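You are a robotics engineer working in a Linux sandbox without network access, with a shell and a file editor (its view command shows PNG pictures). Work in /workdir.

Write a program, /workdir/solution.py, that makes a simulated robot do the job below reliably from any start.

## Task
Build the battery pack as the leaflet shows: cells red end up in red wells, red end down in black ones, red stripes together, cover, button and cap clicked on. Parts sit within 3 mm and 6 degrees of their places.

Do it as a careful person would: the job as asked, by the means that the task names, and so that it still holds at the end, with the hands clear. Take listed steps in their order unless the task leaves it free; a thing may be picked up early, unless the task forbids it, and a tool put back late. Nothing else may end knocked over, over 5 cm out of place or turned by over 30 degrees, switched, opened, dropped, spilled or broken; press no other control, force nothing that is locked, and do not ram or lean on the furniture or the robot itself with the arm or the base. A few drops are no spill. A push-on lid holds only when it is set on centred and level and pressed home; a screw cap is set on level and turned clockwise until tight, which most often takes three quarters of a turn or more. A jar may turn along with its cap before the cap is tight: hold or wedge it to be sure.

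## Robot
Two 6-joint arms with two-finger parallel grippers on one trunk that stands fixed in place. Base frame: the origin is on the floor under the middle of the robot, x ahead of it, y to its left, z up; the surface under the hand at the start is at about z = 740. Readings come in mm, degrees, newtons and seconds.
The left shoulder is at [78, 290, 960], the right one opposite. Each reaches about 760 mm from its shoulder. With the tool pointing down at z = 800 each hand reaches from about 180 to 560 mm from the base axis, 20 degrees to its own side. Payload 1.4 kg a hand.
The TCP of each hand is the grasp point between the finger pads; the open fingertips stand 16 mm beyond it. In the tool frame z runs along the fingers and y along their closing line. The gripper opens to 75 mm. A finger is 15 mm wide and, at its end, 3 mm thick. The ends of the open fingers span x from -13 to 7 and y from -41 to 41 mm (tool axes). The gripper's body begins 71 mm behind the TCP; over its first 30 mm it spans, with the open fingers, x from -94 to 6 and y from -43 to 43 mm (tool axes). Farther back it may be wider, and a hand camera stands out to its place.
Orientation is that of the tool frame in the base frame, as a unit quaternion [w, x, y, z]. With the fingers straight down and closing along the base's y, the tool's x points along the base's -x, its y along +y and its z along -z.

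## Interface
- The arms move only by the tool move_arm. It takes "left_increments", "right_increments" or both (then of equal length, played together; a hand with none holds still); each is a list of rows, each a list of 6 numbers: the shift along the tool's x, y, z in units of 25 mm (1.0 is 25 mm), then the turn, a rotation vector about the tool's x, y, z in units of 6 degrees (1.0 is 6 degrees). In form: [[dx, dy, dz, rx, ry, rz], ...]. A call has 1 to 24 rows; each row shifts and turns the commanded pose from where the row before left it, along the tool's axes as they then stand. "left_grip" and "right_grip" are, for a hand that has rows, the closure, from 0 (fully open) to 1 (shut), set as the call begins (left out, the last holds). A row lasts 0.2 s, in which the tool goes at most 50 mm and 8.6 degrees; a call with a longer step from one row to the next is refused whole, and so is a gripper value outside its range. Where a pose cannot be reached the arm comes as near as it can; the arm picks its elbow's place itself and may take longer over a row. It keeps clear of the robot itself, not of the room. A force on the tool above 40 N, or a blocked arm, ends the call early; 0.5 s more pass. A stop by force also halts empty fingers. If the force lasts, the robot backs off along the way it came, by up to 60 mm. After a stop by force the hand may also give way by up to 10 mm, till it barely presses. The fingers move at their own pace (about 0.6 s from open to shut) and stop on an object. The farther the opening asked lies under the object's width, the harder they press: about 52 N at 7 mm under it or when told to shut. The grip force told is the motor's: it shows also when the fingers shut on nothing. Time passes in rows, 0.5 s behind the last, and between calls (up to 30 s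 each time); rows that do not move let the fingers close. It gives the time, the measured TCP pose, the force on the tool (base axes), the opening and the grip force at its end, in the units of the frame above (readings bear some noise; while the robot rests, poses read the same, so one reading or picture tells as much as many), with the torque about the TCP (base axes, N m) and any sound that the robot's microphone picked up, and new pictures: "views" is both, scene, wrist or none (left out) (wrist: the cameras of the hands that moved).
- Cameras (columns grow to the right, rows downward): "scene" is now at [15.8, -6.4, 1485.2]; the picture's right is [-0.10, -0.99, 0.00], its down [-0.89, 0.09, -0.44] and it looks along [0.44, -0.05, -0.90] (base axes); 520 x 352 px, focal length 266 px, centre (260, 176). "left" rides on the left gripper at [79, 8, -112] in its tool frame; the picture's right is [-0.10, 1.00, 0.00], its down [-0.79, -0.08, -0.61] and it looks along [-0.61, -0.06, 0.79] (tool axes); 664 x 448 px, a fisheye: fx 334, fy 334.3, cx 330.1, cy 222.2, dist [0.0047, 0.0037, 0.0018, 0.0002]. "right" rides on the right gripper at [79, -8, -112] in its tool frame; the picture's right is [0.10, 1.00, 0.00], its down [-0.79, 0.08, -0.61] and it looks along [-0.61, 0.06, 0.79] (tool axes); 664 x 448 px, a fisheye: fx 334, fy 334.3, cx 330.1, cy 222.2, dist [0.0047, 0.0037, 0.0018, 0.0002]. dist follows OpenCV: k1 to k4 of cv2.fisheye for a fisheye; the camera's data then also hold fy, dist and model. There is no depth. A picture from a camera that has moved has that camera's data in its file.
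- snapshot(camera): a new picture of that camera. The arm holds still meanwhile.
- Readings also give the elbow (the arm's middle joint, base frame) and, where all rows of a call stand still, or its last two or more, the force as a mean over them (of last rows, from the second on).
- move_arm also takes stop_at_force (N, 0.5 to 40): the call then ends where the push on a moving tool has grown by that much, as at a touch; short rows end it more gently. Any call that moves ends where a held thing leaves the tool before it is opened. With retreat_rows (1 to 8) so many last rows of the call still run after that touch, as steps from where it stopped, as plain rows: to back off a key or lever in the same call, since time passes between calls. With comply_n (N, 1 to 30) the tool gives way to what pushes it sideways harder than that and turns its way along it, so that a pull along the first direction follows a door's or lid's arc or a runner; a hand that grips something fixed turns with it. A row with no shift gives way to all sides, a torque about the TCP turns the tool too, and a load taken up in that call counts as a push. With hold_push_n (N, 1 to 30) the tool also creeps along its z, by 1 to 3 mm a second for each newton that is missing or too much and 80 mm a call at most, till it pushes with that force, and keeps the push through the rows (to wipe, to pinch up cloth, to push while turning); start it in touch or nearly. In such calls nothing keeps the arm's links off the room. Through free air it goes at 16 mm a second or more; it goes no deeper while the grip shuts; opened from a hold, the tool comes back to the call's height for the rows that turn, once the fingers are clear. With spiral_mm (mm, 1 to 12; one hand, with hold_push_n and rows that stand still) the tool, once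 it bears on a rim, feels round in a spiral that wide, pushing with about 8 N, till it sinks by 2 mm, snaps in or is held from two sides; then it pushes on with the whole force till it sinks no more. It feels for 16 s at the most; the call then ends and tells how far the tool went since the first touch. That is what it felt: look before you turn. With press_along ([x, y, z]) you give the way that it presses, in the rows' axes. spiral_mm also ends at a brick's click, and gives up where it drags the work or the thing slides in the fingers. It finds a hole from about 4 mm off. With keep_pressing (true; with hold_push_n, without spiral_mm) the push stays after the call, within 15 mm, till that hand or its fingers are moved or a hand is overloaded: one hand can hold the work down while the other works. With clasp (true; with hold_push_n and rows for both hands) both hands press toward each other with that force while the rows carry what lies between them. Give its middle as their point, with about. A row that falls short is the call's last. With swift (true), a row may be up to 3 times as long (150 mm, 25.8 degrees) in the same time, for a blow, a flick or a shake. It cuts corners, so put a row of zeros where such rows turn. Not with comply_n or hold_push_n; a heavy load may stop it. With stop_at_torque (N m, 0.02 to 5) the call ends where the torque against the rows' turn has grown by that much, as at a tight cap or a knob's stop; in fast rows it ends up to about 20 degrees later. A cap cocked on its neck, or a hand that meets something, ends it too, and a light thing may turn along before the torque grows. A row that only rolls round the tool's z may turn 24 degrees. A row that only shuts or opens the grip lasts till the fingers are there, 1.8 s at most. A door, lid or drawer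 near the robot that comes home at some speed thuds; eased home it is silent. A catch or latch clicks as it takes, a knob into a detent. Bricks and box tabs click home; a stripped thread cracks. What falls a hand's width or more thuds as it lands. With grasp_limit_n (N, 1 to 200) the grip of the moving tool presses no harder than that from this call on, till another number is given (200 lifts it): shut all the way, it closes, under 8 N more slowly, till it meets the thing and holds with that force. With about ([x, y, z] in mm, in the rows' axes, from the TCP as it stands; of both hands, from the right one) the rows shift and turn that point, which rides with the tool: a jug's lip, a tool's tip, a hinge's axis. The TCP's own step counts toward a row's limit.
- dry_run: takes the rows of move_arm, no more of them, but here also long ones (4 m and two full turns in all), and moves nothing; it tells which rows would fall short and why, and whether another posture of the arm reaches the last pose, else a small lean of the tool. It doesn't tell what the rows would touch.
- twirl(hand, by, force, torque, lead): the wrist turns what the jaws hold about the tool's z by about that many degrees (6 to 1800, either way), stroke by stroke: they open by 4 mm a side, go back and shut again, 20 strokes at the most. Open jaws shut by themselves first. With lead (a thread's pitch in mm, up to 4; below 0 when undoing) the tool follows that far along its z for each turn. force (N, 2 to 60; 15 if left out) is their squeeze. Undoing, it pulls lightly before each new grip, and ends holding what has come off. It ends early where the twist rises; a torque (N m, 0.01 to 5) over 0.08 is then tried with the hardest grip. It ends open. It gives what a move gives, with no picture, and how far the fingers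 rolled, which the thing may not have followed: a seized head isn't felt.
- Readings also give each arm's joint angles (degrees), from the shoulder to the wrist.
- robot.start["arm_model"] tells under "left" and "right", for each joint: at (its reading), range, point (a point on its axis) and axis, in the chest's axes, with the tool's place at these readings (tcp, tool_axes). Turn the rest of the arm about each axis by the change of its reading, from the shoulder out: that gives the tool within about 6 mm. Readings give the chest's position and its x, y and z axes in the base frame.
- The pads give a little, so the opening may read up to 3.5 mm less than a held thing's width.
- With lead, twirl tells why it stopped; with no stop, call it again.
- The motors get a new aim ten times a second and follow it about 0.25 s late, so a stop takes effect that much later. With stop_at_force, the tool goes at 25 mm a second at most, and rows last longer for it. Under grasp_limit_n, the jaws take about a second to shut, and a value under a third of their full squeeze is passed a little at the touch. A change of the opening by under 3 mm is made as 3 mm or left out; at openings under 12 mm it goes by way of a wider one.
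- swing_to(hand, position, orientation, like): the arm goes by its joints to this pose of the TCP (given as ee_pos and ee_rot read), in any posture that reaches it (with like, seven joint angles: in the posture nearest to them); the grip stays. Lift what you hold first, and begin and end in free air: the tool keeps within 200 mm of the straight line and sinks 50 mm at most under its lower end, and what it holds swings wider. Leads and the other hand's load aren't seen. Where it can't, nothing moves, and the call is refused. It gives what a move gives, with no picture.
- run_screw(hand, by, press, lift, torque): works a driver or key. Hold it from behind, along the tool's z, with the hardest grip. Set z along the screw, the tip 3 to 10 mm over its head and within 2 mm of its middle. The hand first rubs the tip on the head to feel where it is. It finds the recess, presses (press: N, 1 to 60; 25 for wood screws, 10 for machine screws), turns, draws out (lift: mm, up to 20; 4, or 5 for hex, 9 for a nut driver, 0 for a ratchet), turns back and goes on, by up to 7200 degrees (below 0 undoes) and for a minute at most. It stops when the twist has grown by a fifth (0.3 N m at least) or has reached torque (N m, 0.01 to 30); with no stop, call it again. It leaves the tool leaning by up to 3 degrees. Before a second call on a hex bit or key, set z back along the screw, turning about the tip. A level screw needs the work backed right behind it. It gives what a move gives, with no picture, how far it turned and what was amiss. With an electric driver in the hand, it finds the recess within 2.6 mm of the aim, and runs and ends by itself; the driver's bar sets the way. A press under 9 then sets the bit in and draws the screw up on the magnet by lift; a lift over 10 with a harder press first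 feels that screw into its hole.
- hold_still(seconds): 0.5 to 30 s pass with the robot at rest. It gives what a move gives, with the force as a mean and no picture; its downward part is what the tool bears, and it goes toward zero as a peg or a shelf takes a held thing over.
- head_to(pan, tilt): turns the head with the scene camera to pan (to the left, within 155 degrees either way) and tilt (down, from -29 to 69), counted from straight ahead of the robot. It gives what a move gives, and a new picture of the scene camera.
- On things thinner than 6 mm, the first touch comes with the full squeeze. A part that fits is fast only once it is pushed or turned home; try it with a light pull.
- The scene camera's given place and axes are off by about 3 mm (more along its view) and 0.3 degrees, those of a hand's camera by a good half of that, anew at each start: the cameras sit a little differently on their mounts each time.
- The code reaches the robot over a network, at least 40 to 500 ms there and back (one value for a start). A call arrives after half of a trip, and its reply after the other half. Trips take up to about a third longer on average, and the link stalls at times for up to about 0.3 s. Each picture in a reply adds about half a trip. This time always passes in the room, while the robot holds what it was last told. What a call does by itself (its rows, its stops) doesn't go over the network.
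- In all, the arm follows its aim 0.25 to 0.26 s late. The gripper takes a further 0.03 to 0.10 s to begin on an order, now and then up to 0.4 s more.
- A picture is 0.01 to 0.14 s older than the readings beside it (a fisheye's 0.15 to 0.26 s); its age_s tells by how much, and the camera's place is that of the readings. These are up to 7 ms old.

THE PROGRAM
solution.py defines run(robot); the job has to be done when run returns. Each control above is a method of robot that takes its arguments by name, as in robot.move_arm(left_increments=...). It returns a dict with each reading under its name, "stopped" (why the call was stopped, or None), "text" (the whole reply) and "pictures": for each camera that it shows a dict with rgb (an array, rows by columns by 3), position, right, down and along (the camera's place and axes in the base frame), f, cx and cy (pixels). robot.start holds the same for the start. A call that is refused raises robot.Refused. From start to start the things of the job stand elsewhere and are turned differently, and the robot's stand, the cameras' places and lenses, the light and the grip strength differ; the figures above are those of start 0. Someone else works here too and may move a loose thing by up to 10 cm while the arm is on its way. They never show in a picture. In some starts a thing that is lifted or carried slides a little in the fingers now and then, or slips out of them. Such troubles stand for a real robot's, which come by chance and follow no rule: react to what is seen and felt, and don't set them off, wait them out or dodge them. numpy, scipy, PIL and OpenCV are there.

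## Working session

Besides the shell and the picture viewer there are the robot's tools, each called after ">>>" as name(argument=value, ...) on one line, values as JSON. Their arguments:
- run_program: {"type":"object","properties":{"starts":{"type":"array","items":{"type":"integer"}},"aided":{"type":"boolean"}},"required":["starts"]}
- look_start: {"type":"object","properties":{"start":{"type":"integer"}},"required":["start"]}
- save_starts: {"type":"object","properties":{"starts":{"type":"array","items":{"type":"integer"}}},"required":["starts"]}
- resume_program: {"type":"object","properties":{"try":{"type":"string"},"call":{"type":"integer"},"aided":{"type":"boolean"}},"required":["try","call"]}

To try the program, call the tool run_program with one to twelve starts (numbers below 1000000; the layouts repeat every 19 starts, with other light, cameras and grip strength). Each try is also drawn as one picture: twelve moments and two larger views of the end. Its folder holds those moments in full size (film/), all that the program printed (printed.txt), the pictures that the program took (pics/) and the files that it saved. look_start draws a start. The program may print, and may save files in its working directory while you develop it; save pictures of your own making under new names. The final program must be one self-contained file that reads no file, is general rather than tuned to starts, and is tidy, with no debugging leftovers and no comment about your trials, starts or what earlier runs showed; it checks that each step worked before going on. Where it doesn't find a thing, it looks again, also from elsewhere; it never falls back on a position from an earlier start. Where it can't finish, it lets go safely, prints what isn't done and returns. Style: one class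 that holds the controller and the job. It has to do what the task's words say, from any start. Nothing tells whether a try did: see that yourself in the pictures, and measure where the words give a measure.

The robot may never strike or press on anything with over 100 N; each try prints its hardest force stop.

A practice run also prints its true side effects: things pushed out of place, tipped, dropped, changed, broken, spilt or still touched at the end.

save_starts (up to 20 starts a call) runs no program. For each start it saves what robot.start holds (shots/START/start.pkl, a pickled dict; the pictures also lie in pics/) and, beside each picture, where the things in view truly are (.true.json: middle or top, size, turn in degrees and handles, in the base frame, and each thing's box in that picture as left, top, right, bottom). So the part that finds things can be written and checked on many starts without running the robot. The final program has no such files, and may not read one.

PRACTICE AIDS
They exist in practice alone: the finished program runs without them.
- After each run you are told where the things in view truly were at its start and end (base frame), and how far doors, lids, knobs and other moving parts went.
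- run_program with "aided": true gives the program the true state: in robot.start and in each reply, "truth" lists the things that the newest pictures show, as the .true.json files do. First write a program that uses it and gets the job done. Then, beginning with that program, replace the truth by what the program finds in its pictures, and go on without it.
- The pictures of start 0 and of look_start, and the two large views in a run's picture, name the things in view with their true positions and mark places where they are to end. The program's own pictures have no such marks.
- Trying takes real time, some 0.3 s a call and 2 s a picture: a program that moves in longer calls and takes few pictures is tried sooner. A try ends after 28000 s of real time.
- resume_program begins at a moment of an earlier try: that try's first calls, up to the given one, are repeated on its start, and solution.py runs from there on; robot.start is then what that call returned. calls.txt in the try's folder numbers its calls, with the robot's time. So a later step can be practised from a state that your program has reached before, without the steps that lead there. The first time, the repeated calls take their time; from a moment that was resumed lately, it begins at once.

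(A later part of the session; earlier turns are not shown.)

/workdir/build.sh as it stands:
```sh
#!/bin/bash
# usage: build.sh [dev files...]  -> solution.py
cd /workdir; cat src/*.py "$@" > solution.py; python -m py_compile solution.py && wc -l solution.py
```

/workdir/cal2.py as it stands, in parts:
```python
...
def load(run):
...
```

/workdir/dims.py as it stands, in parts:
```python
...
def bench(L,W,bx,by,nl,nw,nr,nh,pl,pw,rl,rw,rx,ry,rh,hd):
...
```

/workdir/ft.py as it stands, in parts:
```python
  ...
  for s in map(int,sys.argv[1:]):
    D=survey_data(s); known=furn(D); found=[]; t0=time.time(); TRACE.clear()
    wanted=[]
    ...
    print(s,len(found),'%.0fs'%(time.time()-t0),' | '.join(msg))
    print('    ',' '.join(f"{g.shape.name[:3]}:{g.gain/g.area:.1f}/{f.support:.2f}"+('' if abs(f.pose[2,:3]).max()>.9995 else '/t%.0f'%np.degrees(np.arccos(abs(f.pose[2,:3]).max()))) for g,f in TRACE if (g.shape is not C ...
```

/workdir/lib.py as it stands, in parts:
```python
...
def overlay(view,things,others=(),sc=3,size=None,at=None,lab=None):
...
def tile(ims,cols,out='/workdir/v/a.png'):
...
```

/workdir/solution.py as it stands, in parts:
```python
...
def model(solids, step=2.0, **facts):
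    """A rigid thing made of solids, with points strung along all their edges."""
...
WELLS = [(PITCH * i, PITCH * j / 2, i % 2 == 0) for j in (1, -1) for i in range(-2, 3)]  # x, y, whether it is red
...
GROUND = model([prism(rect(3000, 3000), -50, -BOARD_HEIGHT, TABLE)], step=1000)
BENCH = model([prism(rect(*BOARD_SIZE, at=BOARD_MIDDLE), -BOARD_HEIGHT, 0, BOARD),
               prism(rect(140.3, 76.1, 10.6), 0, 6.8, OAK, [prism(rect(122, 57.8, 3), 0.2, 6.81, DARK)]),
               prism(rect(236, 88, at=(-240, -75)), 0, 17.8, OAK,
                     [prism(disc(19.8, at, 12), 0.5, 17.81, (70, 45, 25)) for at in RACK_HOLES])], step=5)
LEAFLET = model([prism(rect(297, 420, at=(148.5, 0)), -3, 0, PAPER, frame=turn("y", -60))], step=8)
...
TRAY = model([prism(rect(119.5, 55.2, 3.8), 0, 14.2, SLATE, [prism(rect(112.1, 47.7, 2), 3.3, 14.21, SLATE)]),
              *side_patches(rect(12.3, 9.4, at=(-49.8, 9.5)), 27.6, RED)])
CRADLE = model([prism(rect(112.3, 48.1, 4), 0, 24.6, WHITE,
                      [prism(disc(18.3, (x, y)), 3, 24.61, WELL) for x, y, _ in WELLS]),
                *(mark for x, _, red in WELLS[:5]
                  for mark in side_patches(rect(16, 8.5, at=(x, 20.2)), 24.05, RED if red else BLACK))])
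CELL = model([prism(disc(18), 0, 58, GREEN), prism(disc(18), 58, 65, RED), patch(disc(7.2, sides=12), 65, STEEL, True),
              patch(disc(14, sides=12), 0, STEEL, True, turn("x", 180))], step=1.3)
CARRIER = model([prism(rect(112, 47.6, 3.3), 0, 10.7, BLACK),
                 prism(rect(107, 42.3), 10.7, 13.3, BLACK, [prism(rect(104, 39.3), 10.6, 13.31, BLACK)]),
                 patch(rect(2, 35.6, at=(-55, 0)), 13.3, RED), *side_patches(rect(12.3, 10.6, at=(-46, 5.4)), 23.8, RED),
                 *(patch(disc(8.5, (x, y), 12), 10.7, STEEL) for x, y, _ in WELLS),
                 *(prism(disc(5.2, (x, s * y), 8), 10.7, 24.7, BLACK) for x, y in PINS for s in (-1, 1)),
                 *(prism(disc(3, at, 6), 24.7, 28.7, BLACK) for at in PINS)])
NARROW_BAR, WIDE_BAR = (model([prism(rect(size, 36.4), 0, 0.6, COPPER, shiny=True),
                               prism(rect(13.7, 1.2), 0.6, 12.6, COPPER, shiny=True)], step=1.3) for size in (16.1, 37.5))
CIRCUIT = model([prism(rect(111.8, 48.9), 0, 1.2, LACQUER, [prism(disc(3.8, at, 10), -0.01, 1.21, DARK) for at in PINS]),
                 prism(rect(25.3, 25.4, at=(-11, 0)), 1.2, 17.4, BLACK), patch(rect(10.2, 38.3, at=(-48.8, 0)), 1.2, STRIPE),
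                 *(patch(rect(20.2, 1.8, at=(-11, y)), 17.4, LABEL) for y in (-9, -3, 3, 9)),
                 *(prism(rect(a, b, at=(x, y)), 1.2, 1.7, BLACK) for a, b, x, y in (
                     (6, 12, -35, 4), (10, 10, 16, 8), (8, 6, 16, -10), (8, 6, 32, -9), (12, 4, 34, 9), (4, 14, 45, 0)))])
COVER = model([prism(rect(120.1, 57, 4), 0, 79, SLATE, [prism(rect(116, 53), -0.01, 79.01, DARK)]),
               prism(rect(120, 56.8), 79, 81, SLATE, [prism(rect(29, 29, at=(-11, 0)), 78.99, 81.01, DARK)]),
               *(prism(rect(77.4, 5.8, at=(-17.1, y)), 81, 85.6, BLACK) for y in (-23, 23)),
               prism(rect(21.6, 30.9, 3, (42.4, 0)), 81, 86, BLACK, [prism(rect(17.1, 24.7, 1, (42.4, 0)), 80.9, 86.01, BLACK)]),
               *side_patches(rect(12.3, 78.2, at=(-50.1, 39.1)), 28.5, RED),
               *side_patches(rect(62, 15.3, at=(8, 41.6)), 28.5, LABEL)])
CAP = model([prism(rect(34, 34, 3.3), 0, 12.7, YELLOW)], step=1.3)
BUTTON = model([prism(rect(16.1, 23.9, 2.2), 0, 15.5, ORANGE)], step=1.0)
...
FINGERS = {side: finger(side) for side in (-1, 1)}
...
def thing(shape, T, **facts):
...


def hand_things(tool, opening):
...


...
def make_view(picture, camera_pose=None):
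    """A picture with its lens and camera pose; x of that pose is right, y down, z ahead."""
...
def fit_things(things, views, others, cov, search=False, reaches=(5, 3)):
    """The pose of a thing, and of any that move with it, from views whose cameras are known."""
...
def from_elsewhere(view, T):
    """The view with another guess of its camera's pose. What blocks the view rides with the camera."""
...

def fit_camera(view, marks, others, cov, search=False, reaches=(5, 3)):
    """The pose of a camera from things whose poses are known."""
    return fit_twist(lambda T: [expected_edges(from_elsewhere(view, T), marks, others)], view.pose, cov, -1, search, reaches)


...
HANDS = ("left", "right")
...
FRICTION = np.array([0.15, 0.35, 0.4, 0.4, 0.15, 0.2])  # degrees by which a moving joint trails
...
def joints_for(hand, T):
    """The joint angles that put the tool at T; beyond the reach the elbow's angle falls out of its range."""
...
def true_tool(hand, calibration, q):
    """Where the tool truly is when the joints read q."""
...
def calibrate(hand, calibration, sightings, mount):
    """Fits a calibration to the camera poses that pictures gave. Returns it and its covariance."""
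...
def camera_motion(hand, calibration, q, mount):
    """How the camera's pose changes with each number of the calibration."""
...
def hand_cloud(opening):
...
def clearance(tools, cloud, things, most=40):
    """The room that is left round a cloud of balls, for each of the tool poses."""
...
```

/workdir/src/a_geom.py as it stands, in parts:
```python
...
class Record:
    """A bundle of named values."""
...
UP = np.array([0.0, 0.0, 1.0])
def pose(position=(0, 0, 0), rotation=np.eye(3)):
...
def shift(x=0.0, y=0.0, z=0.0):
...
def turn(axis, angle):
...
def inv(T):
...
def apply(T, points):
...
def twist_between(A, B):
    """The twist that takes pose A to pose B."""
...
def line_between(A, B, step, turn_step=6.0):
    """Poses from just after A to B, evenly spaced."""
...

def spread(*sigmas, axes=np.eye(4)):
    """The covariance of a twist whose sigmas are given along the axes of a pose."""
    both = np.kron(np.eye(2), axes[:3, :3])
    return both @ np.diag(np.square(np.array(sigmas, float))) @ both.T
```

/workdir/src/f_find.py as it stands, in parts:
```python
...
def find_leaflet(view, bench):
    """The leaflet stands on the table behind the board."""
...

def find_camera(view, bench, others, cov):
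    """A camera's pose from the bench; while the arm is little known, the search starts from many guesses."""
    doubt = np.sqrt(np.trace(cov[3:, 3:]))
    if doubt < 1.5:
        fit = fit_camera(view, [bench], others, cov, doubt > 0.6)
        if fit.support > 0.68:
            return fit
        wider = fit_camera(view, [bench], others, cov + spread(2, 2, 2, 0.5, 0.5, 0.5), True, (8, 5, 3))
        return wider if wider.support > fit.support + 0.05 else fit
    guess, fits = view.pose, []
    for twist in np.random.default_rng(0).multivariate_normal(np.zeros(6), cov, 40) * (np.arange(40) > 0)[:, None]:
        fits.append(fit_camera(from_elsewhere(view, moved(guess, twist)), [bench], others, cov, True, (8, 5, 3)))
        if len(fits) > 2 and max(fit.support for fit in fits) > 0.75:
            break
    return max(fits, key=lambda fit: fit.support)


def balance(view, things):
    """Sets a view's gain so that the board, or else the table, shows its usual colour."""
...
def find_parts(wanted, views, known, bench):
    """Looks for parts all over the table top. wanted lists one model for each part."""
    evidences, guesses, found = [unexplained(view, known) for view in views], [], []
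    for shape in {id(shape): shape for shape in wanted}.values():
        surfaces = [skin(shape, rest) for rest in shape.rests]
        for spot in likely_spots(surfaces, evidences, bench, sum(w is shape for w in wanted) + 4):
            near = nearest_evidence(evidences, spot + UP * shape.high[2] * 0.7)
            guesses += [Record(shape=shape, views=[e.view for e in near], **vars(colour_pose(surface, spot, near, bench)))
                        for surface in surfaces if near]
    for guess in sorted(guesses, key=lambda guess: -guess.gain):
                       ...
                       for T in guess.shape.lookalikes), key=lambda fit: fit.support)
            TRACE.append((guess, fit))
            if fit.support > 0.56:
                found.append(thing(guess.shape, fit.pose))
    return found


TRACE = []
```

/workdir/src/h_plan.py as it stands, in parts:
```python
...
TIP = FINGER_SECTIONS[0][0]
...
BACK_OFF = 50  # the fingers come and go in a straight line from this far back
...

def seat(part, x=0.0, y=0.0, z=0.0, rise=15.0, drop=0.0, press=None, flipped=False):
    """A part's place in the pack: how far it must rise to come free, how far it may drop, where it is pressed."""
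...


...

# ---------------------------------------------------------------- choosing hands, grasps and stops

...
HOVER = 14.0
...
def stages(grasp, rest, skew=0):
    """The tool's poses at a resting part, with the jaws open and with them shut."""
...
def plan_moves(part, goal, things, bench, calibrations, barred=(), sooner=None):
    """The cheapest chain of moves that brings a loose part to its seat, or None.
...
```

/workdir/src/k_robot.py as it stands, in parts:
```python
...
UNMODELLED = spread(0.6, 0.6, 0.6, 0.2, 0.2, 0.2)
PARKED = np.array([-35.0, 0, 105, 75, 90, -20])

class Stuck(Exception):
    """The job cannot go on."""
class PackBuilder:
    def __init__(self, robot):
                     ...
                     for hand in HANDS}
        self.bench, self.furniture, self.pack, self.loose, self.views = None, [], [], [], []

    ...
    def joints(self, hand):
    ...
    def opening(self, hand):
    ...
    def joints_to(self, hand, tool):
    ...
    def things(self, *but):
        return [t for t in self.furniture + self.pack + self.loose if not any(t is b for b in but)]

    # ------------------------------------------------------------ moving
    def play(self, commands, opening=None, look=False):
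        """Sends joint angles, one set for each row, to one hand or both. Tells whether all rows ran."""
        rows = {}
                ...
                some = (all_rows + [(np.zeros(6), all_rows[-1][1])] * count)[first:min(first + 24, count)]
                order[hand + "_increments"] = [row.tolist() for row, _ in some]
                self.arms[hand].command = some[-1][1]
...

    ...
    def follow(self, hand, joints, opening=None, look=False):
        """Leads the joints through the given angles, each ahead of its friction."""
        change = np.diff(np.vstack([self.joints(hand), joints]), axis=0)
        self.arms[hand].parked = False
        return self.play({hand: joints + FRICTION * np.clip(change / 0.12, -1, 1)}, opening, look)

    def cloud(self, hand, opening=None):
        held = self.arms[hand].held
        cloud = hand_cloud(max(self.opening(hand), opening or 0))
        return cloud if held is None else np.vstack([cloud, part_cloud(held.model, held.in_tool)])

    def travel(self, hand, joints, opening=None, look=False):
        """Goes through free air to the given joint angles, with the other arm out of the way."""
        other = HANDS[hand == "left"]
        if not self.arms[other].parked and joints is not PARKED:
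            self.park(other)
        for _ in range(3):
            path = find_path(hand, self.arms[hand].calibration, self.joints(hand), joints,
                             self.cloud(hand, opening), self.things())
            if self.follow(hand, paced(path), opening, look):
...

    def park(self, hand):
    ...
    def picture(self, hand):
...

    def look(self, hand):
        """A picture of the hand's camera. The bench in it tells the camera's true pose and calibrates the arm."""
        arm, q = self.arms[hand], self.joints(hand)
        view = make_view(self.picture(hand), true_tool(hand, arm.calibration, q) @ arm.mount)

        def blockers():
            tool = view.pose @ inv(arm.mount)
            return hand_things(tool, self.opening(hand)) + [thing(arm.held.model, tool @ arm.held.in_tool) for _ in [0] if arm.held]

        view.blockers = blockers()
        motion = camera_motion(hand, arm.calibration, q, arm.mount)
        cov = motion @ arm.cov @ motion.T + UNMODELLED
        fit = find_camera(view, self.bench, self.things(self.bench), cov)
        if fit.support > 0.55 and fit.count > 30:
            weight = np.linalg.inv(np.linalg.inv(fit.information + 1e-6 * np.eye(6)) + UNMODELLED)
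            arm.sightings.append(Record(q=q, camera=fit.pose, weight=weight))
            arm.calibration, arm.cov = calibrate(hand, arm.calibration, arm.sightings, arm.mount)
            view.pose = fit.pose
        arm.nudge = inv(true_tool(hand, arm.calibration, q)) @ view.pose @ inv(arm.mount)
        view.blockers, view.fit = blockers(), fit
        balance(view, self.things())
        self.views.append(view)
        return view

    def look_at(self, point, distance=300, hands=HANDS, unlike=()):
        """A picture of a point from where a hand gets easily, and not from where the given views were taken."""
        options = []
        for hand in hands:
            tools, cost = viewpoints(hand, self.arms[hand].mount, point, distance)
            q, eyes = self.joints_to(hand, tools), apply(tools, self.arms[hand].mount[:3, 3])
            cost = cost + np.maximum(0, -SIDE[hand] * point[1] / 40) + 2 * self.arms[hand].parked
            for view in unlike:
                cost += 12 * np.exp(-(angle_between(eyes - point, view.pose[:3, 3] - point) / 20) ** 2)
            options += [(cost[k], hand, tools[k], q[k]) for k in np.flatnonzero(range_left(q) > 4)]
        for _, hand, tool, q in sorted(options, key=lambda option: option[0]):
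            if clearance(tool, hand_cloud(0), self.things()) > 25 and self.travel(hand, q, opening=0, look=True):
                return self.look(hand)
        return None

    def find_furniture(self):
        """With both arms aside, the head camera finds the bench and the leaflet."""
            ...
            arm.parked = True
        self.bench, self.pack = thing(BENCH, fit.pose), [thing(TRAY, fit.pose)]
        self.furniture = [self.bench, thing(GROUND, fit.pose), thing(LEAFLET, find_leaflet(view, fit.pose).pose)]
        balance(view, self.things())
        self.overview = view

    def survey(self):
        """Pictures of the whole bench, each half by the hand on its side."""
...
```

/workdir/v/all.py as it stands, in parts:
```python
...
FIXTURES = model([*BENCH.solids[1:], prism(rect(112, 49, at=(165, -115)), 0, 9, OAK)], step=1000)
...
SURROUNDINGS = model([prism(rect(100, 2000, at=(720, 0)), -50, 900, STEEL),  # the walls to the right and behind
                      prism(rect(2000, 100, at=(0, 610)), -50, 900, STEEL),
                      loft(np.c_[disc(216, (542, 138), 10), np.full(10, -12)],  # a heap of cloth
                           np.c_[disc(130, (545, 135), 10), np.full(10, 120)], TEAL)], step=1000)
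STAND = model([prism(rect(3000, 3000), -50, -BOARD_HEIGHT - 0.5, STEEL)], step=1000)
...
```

```bash
cd /workdir; python - <<'E'
s=open('src/f_find.py').read()
s=s.replace("            TRACE.append((guess, fit))\n","").replace("\n\nTRACE = []\n","")
open('src/f_find.py','w').write(s)
s=open('ft.py').read()
s=s.replace("; TRACE.clear()",""); s=s[:s.index("    print('    ',")]
open('ft.py','w').write(s)
s=open('src/a_geom.py').read()
s=s.replace('''def spread(*sigmas, axes=np.eye(4)):
    """The covariance of a twist whose sigmas are given along the axes of a pose."""
    both = np.kron(np.eye(2), axes[:3, :3])
''','''def spread(*sigmas, axes=np.eye(4), lever=(0, 0, 0)):
    """The covariance of a twist whose sigmas are given along the axes of a pose, felt at the end of a lever."""
    both = np.kron(np.eye(2), axes[:3, :3])
    both[:3, 3:] = np.radians(np.cross(axes[:3, :3].T, lever).T)
''')
open('src/a_geom.py','w').write(s)
s=open('src/h_plan.py').read()
a=s.index('def seat('); b=s.index('# ---------------------------------------------------------------- choosing')
s=s[:a]+'''def seat(part, base, x=0.0, y=0.0, z=0.0, rise=15.0, drop=0.0, press=None, flipped=False):
    """A part's place in the pack: what it sits on, how far it must rise to come free, may drop, and where it is pressed."""
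    return Record(part=part, base=base, place=shift(x, y, z + 65 * flipped) @ turn("x", 180 * flipped), rise=rise, drop=drop,
                  press=press)


TRAY_SEAT = seat(TRAY, None)
SEATS = [seat(CRADLE, TRAY, z=3.3, rise=11),
         *(seat(CELL, CRADLE, x, y, 6.2, rise=21.7, drop=12.5, flipped=not red) for x, y, red in WELLS),
         seat(CARRIER, CRADLE, z=63, rise=8.2),
         *(seat(bar, CARRIER, x, z=73.7, rise=2.6) for bar, x in ((NARROW_BAR, -43), (WIDE_BAR, -10.75), (WIDE_BAR, 32.25))),
         seat(CIRCUIT, CARRIER, z=87.7, rise=4),
         seat(COVER, TRAY, z=14.2, rise=76, press=(17, 0, 81)),
         seat(BUTTON, COVER, 42.4, z=95.2, rise=5, press=(0, 0, 15.5)),
         seat(CAP, COVER, -11, z=95.2, rise=10, press=(0, 0, 12.7))]


'''+s[b:]
open('src/h_plan.py','w').write(s)

s=open('src/k_robot.py').read()
s=s.replace("PARKED = np.array([-35.0, 0, 105, 75, 90, -20])","PARKED = np.array([-25.0, -22, 122, 78, 90, -25])")
s=s.replace("self.bench, self.furniture, self.pack, self.loose, self.views = None, [], [], [], []",
"self.bench, self.fixtures, self.furniture, self.pack, self.loose = None, None, [], [], []\n        self.views, self.barred = [], []")
s=s.replace('''        return [t for t in self.furniture + self.pack + self.loose if not any(t is b for b in but)]
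''','''        return [t for t in self.furniture + self.pack + self.loose if t not in but]

    def obstacles(self, *but):
        return self.things(*but) + [self.fixtures]
''')
s=s.replace('''[row.tolist() for row, _ in some]''','''[row.round(6).tolist() for row, _ in some]''')
s=s.replace('''        """Leads the joints through the given angles, each ahead of its friction."""
        change = np.diff(np.vstack([self.joints(hand), joints]), axis=0)
        self.arms[hand].parked = False
        return self.play({hand: joints + FRICTION * np.clip(change / 0.12, -1, 1)}, opening, look)
''','''        """Leads the joints through the given angles, each ahead of its friction."""
        leads = [np.zeros(6)]
        for change in np.diff(np.vstack([self.joints(hand), joints]), axis=0):
            leads.append(np.clip(leads[-1] + change / 0.08, -1, 1))
        self.arms[hand].parked = False
        return self.play({hand: joints + FRICTION * leads[1:]}, opening, look)

    def glide(self, hand, *tools, step=8, opening=None, look=False):
        """Moves the tool in straight lines through the given poses."""
        poses = [line_between(a, b, step, step / 2) for a, b in zip((self.tool(hand), *tools), tools)]
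        return self.follow(hand, self.joints_to(hand, np.vstack(poses)), opening, look)

    def set_jaws(self, hand, opening):
        self.play({hand: joints_for(hand, self.arms[hand].command)[None]}, opening)
''')
s=s.replace("self.cloud(hand, opening), self.things())","self.cloud(hand, opening), self.obstacles())")
a=s.index("    def look(self, hand):"); b=s.index("    def look_at(")
s=s[:a]+'''    def look(self, hand):
        """A picture of the hand's camera. It tells how a part lies in the fingers, and the camera's true pose."""
        arm, q = self.arms[hand], self.joints(hand)
        view = make_view(self.picture(hand), self.tool(hand) @ arm.mount)
        view.blockers = hand_things(self.tool(hand), self.opening(hand))
        if arm.held:
            self.check_grip(hand, view)
        view = from_elsewhere(view, true_tool(hand, arm.calibration, q) @ arm.mount)
        motion = camera_motion(hand, arm.calibration, q, arm.mount)
        marks = [self.bench, *self.pack]
        fit = find_camera(view, marks, self.things(*marks), motion @ arm.cov @ motion.T + UNMODELLED)
        if fit.support > 0.55 and fit.count > 30:
            weight = np.linalg.inv(np.linalg.inv(fit.information + 1e-6 * np.eye(6)) + UNMODELLED)
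            arm.sightings.append(Record(q=q, camera=fit.pose, weight=weight))
            arm.calibration, arm.cov = calibrate(hand, arm.calibration, arm.sightings, arm.mount)
            view = from_elsewhere(view, fit.pose)
        arm.nudge = inv(true_tool(hand, arm.calibration, q)) @ view.pose @ inv(arm.mount)
        balance(view, self.things())
        self.views.append(view)
        return view

    def check_grip(self, hand, view):
        """Measures the held part's pose in the fingers."""
        held, tool = self.arms[hand].held, self.tool(hand)
        part = thing(held.model, tool @ held.in_tool)
        lever = apply(part.pose, part.model.middle) - apply(tool, (0, 0, TIP - 4))
        fit = None
        for scale in (1, 3):
            cov = spread(1.2 * scale, 0.4, 1.2 * scale, 0.8, 2.5 * scale, 0.8 * scale, axes=tool, lever=lever)
            trial = fit_things([part], [view], self.things(), cov, True, (4, 3, 2))
            fit = trial if fit is None or trial.support > fit.support + 0.04 else fit
            if fit.support > 0.7:
                break
        held.support = fit.support
        if fit.support > 0.45:
            held.in_tool = inv(tool) @ fit.pose
        view.blockers.append(thing(held.model, tool @ held.in_tool))

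'''+s[b:]
s=s.replace("clearance(tool, hand_cloud(0), self.things()) > 25","clearance(tool, hand_cloud(0), self.obstacles()) > 25")
s=s.replace('''        self.bench, self.pack = thing(BENCH, fit.pose), [thing(TRAY, fit.pose)]
        self.furniture = [self.bench, thing(GROUND, fit.pose), thing(LEAFLET, find_leaflet(view, fit.pose).pose)]
        balance(view, self.things())
        self.overview = view
''','''        self.bench, self.fixtures = thing(BENCH, fit.pose), thing(FIXTURES, fit.pose)
        self.pack = [thing(TRAY, fit.pose, seat=TRAY_SEAT)]
        self.furniture = [self.bench, thing(LEAFLET, find_leaflet(view, fit.pose).pose),
                          *(thing(shape, fit.pose) for shape in (GROUND, STAND, SURROUNDINGS))]
''')
open('src/k_robot.py','w').write(s)
s=open('src/f_find.py').read()
s=s.replace('''def find_camera(view, bench, others, cov):
    """A camera's pose from the bench;''','''def find_camera(view, marks, others, cov):
    """A camera's pose from things whose poses are known;''').replace("[bench], others","marks, others")
open('src/f_find.py','w').write(s)
E
cat > src/l_job.py <<'E'

    def missing(self):
        """The models of the parts whose whereabouts are not known."""
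        wanted = [seat.part for seat in SEATS]
        for t in self.pack[1:] + self.loose + [arm.held for arm in self.arms.values() if arm.held]:
            wanted.remove(t.model)
        return wanted

    def search(self, views):
        """Looks in the views for the missing parts, the large ones first."""
        for group in ((COVER, CIRCUIT), (COVER, CIRCUIT, CRADLE, CELL), None, None):
            wanted = [shape for shape in self.missing() if group is None or shape in group]
            self.loose += find_parts(wanted, views, self.things(), self.bench.pose) if wanted else []

    def search_near(self, point):
        views = []
        while self.missing() and len(views) < 4:
            view = self.look_at(point * (1, 1, 0) + UP * self.bench.pose[2, 3], unlike=views)
            if view is None:
                break
            views.append(view)
            if len(views) > 1:
                self.search(views)

    def search_everywhere(self):
        first = len(self.views)
        self.survey()
        self.search(self.views[first:])

    # ------------------------------------------------------------ taking and setting down

    def refit(self, part, view, cov):
        """Measures a part's pose anew. Tells whether the picture shows it there."""
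        fit = fit_things([part], [view], self.things(part), cov, True, (4, 3, 2))
        if fit.support > 0.5:
            part.pose = fit.pose
        return fit.support > 0.5

    def take(self, part, move):
        """Grasps a loose part and lifts it. Tells whether it is in the fingers."""
        hand, grasp, part.pose = move.hand, move.grasp, move.taken
        met, _ = stages(grasp, part.pose, move.skew)
        self.barred.append((hand, met))
        if not self.travel(hand, self.joints_to(hand, met @ shift(z=-BACK_OFF)), grasp.opening, look=True):
            return False
        if not self.refit(part, self.look(hand), spread(1.5, 1.5, 0.5, 0.7, 0.7, 2)):
            self.loose.remove(part)
            self.search_near(part.pose[:3, 3])
            return False
        met, shut = stages(grasp, part.pose, move.skew)
        self.glide(hand, met @ shift(z=-20), step=12, look=True)
        self.refit(part, self.look(hand), spread(0.7, 0.7, 0.3, 0.3, 0.3, 1))
        met, shut = stages(grasp, part.pose, move.skew)
        self.glide(hand, met, step=6)
        held = Record(model=part.model, in_tool=inv(grasp.held), grasp=grasp, support=1.0)
        self.set_jaws(hand, 0)
        if not -4.5 < self.opening(hand) - grasp.width < 2.5:
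            self.set_jaws(hand, grasp.opening)
            self.glide(hand, met @ shift(z=-BACK_OFF), step=12)
            return False
        self.loose.remove(part)
        self.arms[hand].held = held
        self.glide(hand, shut, shift(z=25) @ shut, look=True)
        self.look(hand)
        self.barred.pop()
        return True

    def let_go(self, hand, opening):
        """Eases off, opens the jaws and backs away. Returns the part as it was left."""
        held, self.arms[hand].held = self.arms[hand].held, None
        part = thing(held.model, self.tool(hand) @ held.in_tool)
        self.play({hand: self.joints(hand)[None]})
        self.set_jaws(hand, opening)
        return part

    def set_down(self, move):
        hand, grasp, held = move.hand, move.grasp, self.arms[move.hand].held
        met, shut = stages(grasp, move.left)
        rest = shut @ inv(grasp.held)
        self.travel(hand, self.joints_to(hand, shift(z=22) @ rest @ inv(held.in_tool)), look=True)
        self.look(hand)
        self.glide(hand, shift(z=-2) @ rest @ inv(held.in_tool), step=5)
        part = self.let_go(hand, grasp.opening)
        met = self.tool(hand) @ inv(shut) @ met
        self.glide(hand, met, met @ shift(z=-BACK_OFF), step=10, look=True)
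        part.pose = move.left
        if self.refit(part, self.look(hand), spread(3, 3, 0.5, 1, 1, 4)):
            self.loose.append(part)
        else:
            self.search_near(part.pose[:3, 3])

    # ------------------------------------------------------------ building

    def place_of(self, seat, view=None):
        """Where a seat is now; with a view, after a new measurement of what it sits on."""
        base = next(t for t in self.pack if t.model is seat.base)
        if view:
            before = base.pose
            self.refit(base, view, spread(0.7, 0.7, 0.25, 0.2, 0.2, 0.5))
            for t in self.pack:
                t.pose = t.pose if t is base else base.pose @ inv(before) @ t.pose
        return base.pose @ inv(base.seat.place) @ seat.place

    def insert(self, seat, move):
        hand, held = move.hand, self.arms[move.hand].held
        way_round = inv(shift(z=seat.drop) @ self.place_of(seat)) @ move.left

        def aim(height, view=None):
            return shift(z=height) @ self.place_of(seat, view) @ way_round @ inv(held.in_tool)

        self.travel(hand, self.joints_to(hand, aim(seat.rise + HOVER)), look=True)
        view = self.look(hand)
        self.glide(hand, aim(seat.rise + 4, view), step=4, look=True)
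        view = self.look(hand)
        self.glide(hand, aim(seat.rise + 1, view), aim(seat.drop - 4), step=3, look=True)
        view = self.look(hand)
        part = self.let_go(hand, held.grasp.width + 8)
        self.glide(hand, self.tool(hand) @ shift(z=-BACK_OFF), step=10, look=True)
        part.pose, part.seat = self.place_of(seat) @ way_round, seat
        self.refit(part, self.look(hand), spread(1, 1, 3, 2, 2, 2))
        self.pack.append(part)
        return True

    def plan(self, seat):
        """The part that is easiest to bring to a seat, with its moves."""
        goal = Record(pose=shift(z=seat.drop) @ self.place_of(seat), rise=seat.rise - seat.drop)
        parts = [t for t in self.loose if t.model is seat.part]
        alike = [t for t in parts if t.pose[2, 2] * goal.pose[2, 2] > 0.5]
        calibrations = {hand: arm.calibration for hand, arm in self.arms.items()}
        plans = [(part, plan_moves(part, goal, self.obstacles(part), self.bench.pose, calibrations, self.barred))
                 for part in alike or parts]
        return min((plan for plan in plans if plan[1]), key=lambda plan: plan[1][0].cost, default=(None, None))

    def install(self, seat):
        for _ in range(8):
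            part, moves = self.plan(seat)
            if part is None:
                self.search_everywhere()
            elif self.take(part, moves[0]):
                if not moves[0].seats:
                    self.set_down(moves[0])
                elif self.insert(seat, moves[0]):
                    return
        raise Stuck(f"the {seat.part.name} could not be put in its place")

    def build(self):
        self.find_furniture()
        self.search_everywhere()
        for seat in SEATS:
            self.install(seat)
        for hand in HANDS:
            self.park(hand)


def run(robot):
    PackBuilder(robot).build()
E
cat > dev/log.py <<'E'


# ======== development harness ========
import pickle as _pk, time as _tm, traceback as _tb, io as _io, glob as _gl, os as _os
np.set_printoptions(suppress=True,precision=1,linewidth=220)
_MODELS={k:v for k,v in list(globals().items()) if isinstance(v,Record) and hasattr(v,'solids')}
_MODELS.update({'F%d'%k:v for k,v in FINGERS.items()}); _MODELS['TRAY_SEAT']=TRAY_SEAT
_MODELS.update({'S%d'%k:v for k,v in enumerate(SEATS)})
_NAME={id(v):k for k,v in _MODELS.items()}
class _P(_pk.Pickler):
    def persistent_id(s,o): return _NAME.get(id(o)) if isinstance(o,Record) else None
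class _U(_pk.Unpickler):
    def persistent_load(s,k): return _MODELS[k]
    def find_class(s,m,n): return Record if n=='Record' else super().find_class(m,n)
def _dump(o,f,mode='wb'):
    with open(f,mode) as h: _P(h).dump(o)
class _Robot:
    def __init__(s,r,n=0): s.r,s.n,s.start,s.Refused,s.last,s.truth=r,n,r.start,r.Refused,r.start,{}
    def __getattr__(s,name):
        def f(**k):
            out=getattr(s.r,name)(**k); s.n+=1
            if 'clock' in out: s.last=out
            if out.get('stopped'): _log('STOPPED',name,out['stopped'],out['text'][:300])
            if out.get('sound') or 'click' in out['text'] or 'thud' in out['text']: _log('SOUND',[l for l in out['text'].split('\n') if 'click' in l or 'thud' in l or 'sound' in l])
            if 'truth' in out: s.truth=out['truth']
            return out
        return f
_LOG=None; _R=None
def _log(*a):
    print('%d %.0fs'%(_R.n,_R.last['clock']),*a,file=_LOG,flush=True)
def _instrument(b):
    G=globals(); fits=[]
    def wrap(name,after=None,before=None,obj=None):
        f=getattr(b,name)
        def g(*a,**k):
            c=before(*a,**k) if before else None
            r=f(*a,**k)
            if after: after(r,c,*a,**k)
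            return r
        setattr(b,name,g)
    fc=G['find_camera']
    def fc2(*a):
        r=fc(*a); fits.append(r); return r
    G['find_camera']=fc2
    def snap(view,tag):
        _dump(dict(n=view.n,hand=view.hand,tag=tag,view=Record(**{**vars(view),'rgb':None}),things=[thing(t.model,t.pose) for t in b.things()],truth=_R.truth),'looks.pkl','ab')
    def look_after(v,c,hand):
        v.n,v.hand=_R.n,hand; arm=b.arms[hand]; f=fits[-1]; msg=''
        if arm.held: msg='held %.2f %s'%(arm.held.support,twist_between(inv(arm.held.grasp.held),arm.held.in_tool))
        _log('  look',hand,'%.2f/%d'%(f.support,f.count),'jump',twist_between(c[0],b.tool(hand)),msg,'cpu %.1f'%(_tm.process_time()-c[1])); snap(v,'look')
    wrap('look',look_after,lambda hand:(b.tool(hand),_tm.process_time()))
    ft=G['fit_things']; last=[None]
    def ft2(*a,**k):
        last[0]=ft(*a,**k); return last[0]
    G['fit_things']=ft2
    def refit_after(r,c,part,view,cov):
        _log('  refit',_NAME[id(part.model)],'%.2f/%d'%(last[0].support,last[0].count),twist_between(c@pose(part.model.middle),last[0].pose@pose(part.model.middle)))
        _dump(dict(n=view.n,hand=view.hand,tag='refit',view=Record(**{**vars(view),'rgb':None}),things=[thing(t.model,t.pose) for t in b.things(part)]+[thing(part.model,last[0].pose)]),'looks.pkl','ab')
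    wrap('refit',refit_after,lambda part,*a:part.pose)
    def glide_after(r,c,hand,*tools,**k): _log('  glide miss',twist_between(tools[-1],b.tool(hand)),'lag',(100*(joints_for(hand,b.arms[hand].command)-b.joints(hand))).round().astype(int),'F',np.array(b.reading[hand+'_ft_force']).round().astype(int))
    wrap('glide',glide_after)
    def play_after(r,c,commands,*a,**k):
        for h,q in commands.items(): _dump(dict(n=_R.n,hand=h,q0=c[h],rows=q,q1=b.joints(h),held=b.arms[h].held is not None),'plays.pkl','ab')
    wrap('play',play_after,lambda commands,*a,**k:{h:b.joints(h) for h in commands})
    wrap('set_jaws',lambda r,c,hand,o:_log('  jaws %.1f -> %.1f, %.0f N'%(o,b.reading[hand+'_width'],b.reading[hand+'_finger_force'])))
    wrap('travel',lambda r,c,hand,*a,**k:_log('  travel',hand,r) if not r else None)
    wrap('take',lambda r,c,*a:_log(' took',r),lambda part,m:_log('TAKE',part.model.name,m.hand,'grasp',part.model.grasps.index(m.grasp),'w',m.grasp.width,'skew',m.skew,'seats',m.seats,'cost %.1f'%m.cost,apply(inv(b.bench.pose),part.pose[:3,3])))
    wrap('set_down',None,lambda m:_log('SET DOWN',apply(inv(b.bench.pose),m.left[:3,3])))
    wrap('insert',lambda r,c,seat,m:_log(' inserted',r),lambda seat,m:_log('INSERT',SEATS.index(seat)))
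    wrap('search',lambda r,c,*a:_log('search: missing',[m.name for m in b.missing()],'cpu %.0f'%(_tm.process_time()-c)),lambda *a:_tm.process_time())
    def save(seat):
        _dump(dict(n=_R.n,arms=b.arms,**{k:getattr(b,k) for k in ('bench','fixtures','furniture','pack','loose','barred')}),'state%d.pkl'%SEATS.index(seat))
        _log('== seat',SEATS.index(seat),seat.part.name)
    wrap('install',None,save)
def _begin(robot,state=None):
    global _LOG,_R
    _LOG=open('log.txt','w'); S=_U(open(state,'rb')).load() if state else None
    _R=_Robot(robot,S['n'] if S else 0)
    if S:
        b=PackBuilder.__new__(PackBuilder); b.robot,b.reading,b.views=_R,robot.start,[]; vars(b).update(S)
    else: b=PackBuilder(_R)
    _instrument(b); return b
def _report(b):
    for t in b.pack[1:]: _log('final',t.model.name,twist_between(t.seat.place,inv(b.pack[0].pose)@t.pose)[:3])
E
cat > dev/full.py <<'E'
def run(robot):
    b=_begin(robot)
    try: b.build()
    except Exception: _log(_tb.format_exc()); print(_tb.format_exc()[-600:])
    _report(b)
E
cat > dev/first.py <<'E'
def run(robot):
    b=_begin(robot)
    try:
        b.find_furniture(); b.search_everywhere()
        for seat in SEATS[:4]: b.install(seat)
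    except Exception: _log(_tb.format_exc()); print(_tb.format_exc()[-600:])
    _report(b)
E
./build.sh dev/log.py dev/first.py; python -c "
import solution"
```

```text
1701 solution.py
```

>>> run_program(starts=[0], aided=true)

```text
start 0: the program ran to its end; ended at 9 s after 3 calls; force stops 0; side effects: none; picture: runs/011_start0/film.png
truly, at the start (base frame, mm): cell cradle middle [415.0, 82.0, 764.0], turned -69.0 degrees; lithium cell middle [243.0, 83.0, 784.0], turned -112.0 degrees; lithium cell middle [338.0, 84.0, 784.0], turned -90.0 degrees; lithium cell middle [284.0, 134.0, 784.0], turned -90.0 degrees; lithium cell middle [338.0, 134.0, 784.0], turned -90.0 degrees; lithium cell middle [284.0, 184.0, 784.0], turned -90.0 degrees; lithium cell middle [338.0, 184.0, 784.0], turned -90.0 degrees; lithium cell middle [284.0, 234.0, 784.0], turned -90.0 degrees; lithium cell middle [392.0, 232.0, 784.0], turned 177.0 degrees; lithium cell middle [279.0, 322.0, 784.0], turned -103.0 degrees; lithium cell middle [338.0, 284.0, 784.0], turned -90.0 degrees; contact carrier middle [368.0, -423.0, 767.0], turned 94.0 degrees; narrow bus bar middle [454.0, -124.0, 759.0], turned -172.0 degrees; wide bus bar middle [529.0, -396.0, 747.0], turned -144.0 degrees; wide bus bar middle [359.0, -297.0, 759.0], turned -54.0 degrees; circuit board middle [271.0, -221.0, 770.0], turned -90.0 degrees
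truly, at the end (base frame, mm): cell cradle middle [415.0, 82.0, 764.0], turned -69.0 degrees; lithium cell middle [243.0, 83.0, 784.0], turned -112.0 degrees; lithium cell middle [338.0, 84.0, 784.0], turned -90.0 degrees; lithium cell middle [284.0, 134.0, 784.0], turned -90.0 degrees; lithium cell middle [338.0, 134.0, 784.0], turned -90.0 degrees; lithium cell middle [284.0, 184.0, 784.0], turned -90.0 degrees; lithium cell middle [338.0, 184.0, 784.0], turned -90.0 degrees; lithium cell middle [284.0, 234.0, 784.0], turned -90.0 degrees; lithium cell middle [392.0, 232.0, 784.0], turned 177.0 degrees; lithium cell middle [279.0, 322.0, 784.0], turned -103.0 degrees; lithium cell middle [338.0, 284.0, 784.0], turned -90.0 degrees; contact carrier middle [368.0, -423.0, 767.0], turned 94.0 degrees; narrow bus bar middle [454.0, -124.0, 759.0], turned -172.0 degrees; wide bus bar middle [529.0, -396.0, 747.0], turned -144.0 degrees; wide bus bar middle [359.0, -297.0, 759.0], turned -54.0 degrees; circuit board middle [271.0, -221.0, 770.0], turned -90.0 degrees
n.py", line 1656, in snap
    _dump(dict(n=view.n,hand=view.hand,tag=tag,view=Record(**{**vars(view),'rgb':None}),things=[thing(t.model,t.pose) for t in b.things()],truth=_R.truth),'looks.pkl','ab')
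    ~~~~~^^^^^^^^^^^^^^^^^^^^^^^^^^^^^^^^^^^^^^^^^^^^^^^^^^^^^^^^^^^^^^^^^^^^^^^^^^^^^^^^^^^^^^^^^^^^^^^^^^^^^^^^^^^^^^^^^^^^^^^^^^^^^^^^^^^^^^^^^^^^^^^^^^^^^^^^^^^^^^^^^^^
  File "solution.py", line 1626, in _dump
    with open(f,mode) as h: _P(h).dump(o)
                            ~~~~~~~~~~^^^
_pickle.PicklingError: Can't pickle <class '<run_path>.Record'>: import of module '<run_path>' failed
```

```bash
cd /workdir; python - <<'E'
s=open('dev/log.py').read()
s=s.replace("class _U(","    def reducer_override(s,o): return (__import__('types').SimpleNamespace,(),vars(o)) if isinstance(o,Record) else NotImplemented\nclass _U(").replace("n=='Record'","n=='SimpleNamespace'")
open('dev/log.py','w').write(s)
E
./build.sh dev/log.py dev/first.py
cat > rv.py <<'E'
# viewing a run's looks: rv.py RUN n[:model][,scale] ...
from lib import *
exec(open('/workdir/dev/log.py').read())
from PIL import Image
def stream(f):
    out=[]
    with open(f,'rb') as h:
        while True:
            try: out.append(_U(h).load())
            except EOFError: return out
def rundir(r): return glob.glob(f'/workdir/runs/{r}*' if '_' not in r else f'/workdir/runs/{r.split("_")[0].zfill(3)}_start{r.split("_")[1]}')[0]
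def looks(r):
    d=rundir(r); L={}
    for l in stream(d+'/looks.pkl'): L[l['n']]=l
    return d,L
def get(d,L,n):
    l=L[n]; v=l['view']; v.rgb=np.array(Image.open(f"{d}/pics/{n:03d}_{l['hand']}.png").convert('RGB')); return v,l['things']
if __name__=='__main__':
    d,L=looks(sys.argv[1]); ims=[]; sc=float(_os.environ.get('SC',2.2)); size=(int(_os.environ.get('W',620)),int(_os.environ.get('H',500)))
    for a in sys.argv[2:]:
        n=int(a.rstrip('r')); v,things=get(d,L,n); hand=v.blockers[:3]; held=v.blockers[3:]; v.blockers=hand
        parts=held+[t for t in things if hasattr(t.model,'name') or t.model is TRAY]
        tool=hand[2].pose; at=apply(tool,(0,0,float(_os.environ.get('Z',35))))
        ims.append(overlay(v,[] if a.endswith('r') else parts,[t for t in things if t not in parts],sc=sc,size=size if sc>1 else None,at=at,lab=a))
    tile(ims,min(len(ims),int(_os.environ.get('C',3))))
E
```

```text
1702 solution.py
```

>>> run_program(starts=[0], aided=true)

```text
start 0: the program ran to its end; ended at 198 s after 63 calls; force stops 0; side effects: none; picture: runs/012_start0/film.png
truly, at the start (base frame, mm): cell cradle middle [415.0, 82.0, 764.0], turned -69.0 degrees; lithium cell middle [243.0, 83.0, 784.0], turned -112.0 degrees; lithium cell middle [338.0, 84.0, 784.0], turned -90.0 degrees; lithium cell middle [284.0, 134.0, 784.0], turned -90.0 degrees; lithium cell middle [338.0, 134.0, 784.0], turned -90.0 degrees; lithium cell middle [284.0, 184.0, 784.0], turned -90.0 degrees; lithium cell middle [338.0, 184.0, 784.0], turned -90.0 degrees; lithium cell middle [284.0, 234.0, 784.0], turned -90.0 degrees; lithium cell middle [392.0, 232.0, 784.0], turned 177.0 degrees; lithium cell middle [279.0, 322.0, 784.0], turned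 -103.0 degrees; lithium cell middle [338.0, 284.0, 784.0], turned -90.0 degrees; contact carrier middle [368.0, -423.0, 767.0], turned 94.0 degrees; narrow bus bar middle [454.0, -124.0, 759.0], turned -172.0 degrees; wide bus bar middle [529.0, -396.0, 747.0], turned -144.0 degrees; wide bus bar middle [359.0, -297.0, 759.0], turned -54.0 degrees; circuit board middle [271.0, -221.0, 770.0], turned -90.0 degrees
truly, at the end (base frame, mm): cell cradle middle [386.0, -56.0, 767.0], turned -90.0 degrees; lithium cell middle [397.0, -13.0, 789.0], turned -111.0 degrees; lithium cell middle [338.0, 84.0, 784.0], turned -90.0 degrees; lithium cell middle [397.0, -35.0, 789.0], turned -146.0 degrees; lithium cell middle [338.0, 134.0, 784.0], turned -90.0 degrees; lithium cell middle [284.0, 184.0, 784.0], turned -90.0 degrees; lithium cell middle [338.0, 184.0, 784.0], turned -90.0 degrees; lithium cell middle [284.0, 234.0, 784.0], turned -90.0 degrees; lithium cell middle [397.0, -56.0, 789.0], turned 97.0 degrees; lithium cell middle [279.0, 322.0, 784.0], turned -103.0 degrees; lithium cell middle [338.0, 284.0, 784.0], turned -90.0 degrees; contact carrier middle [368.0, -423.0, 767.0], turned 94.0 degrees; narrow bus bar middle [454.0, -124.0, 759.0], turned -172.0 degrees; wide bus bar middle [529.0, -396.0, 747.0], turned -144.0 degrees; wide bus bar middle [359.0, -297.0, 759.0], turned -54.0 degrees; circuit board middle [271.0, -221.0, 770.0], turned -90.0 degrees
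```

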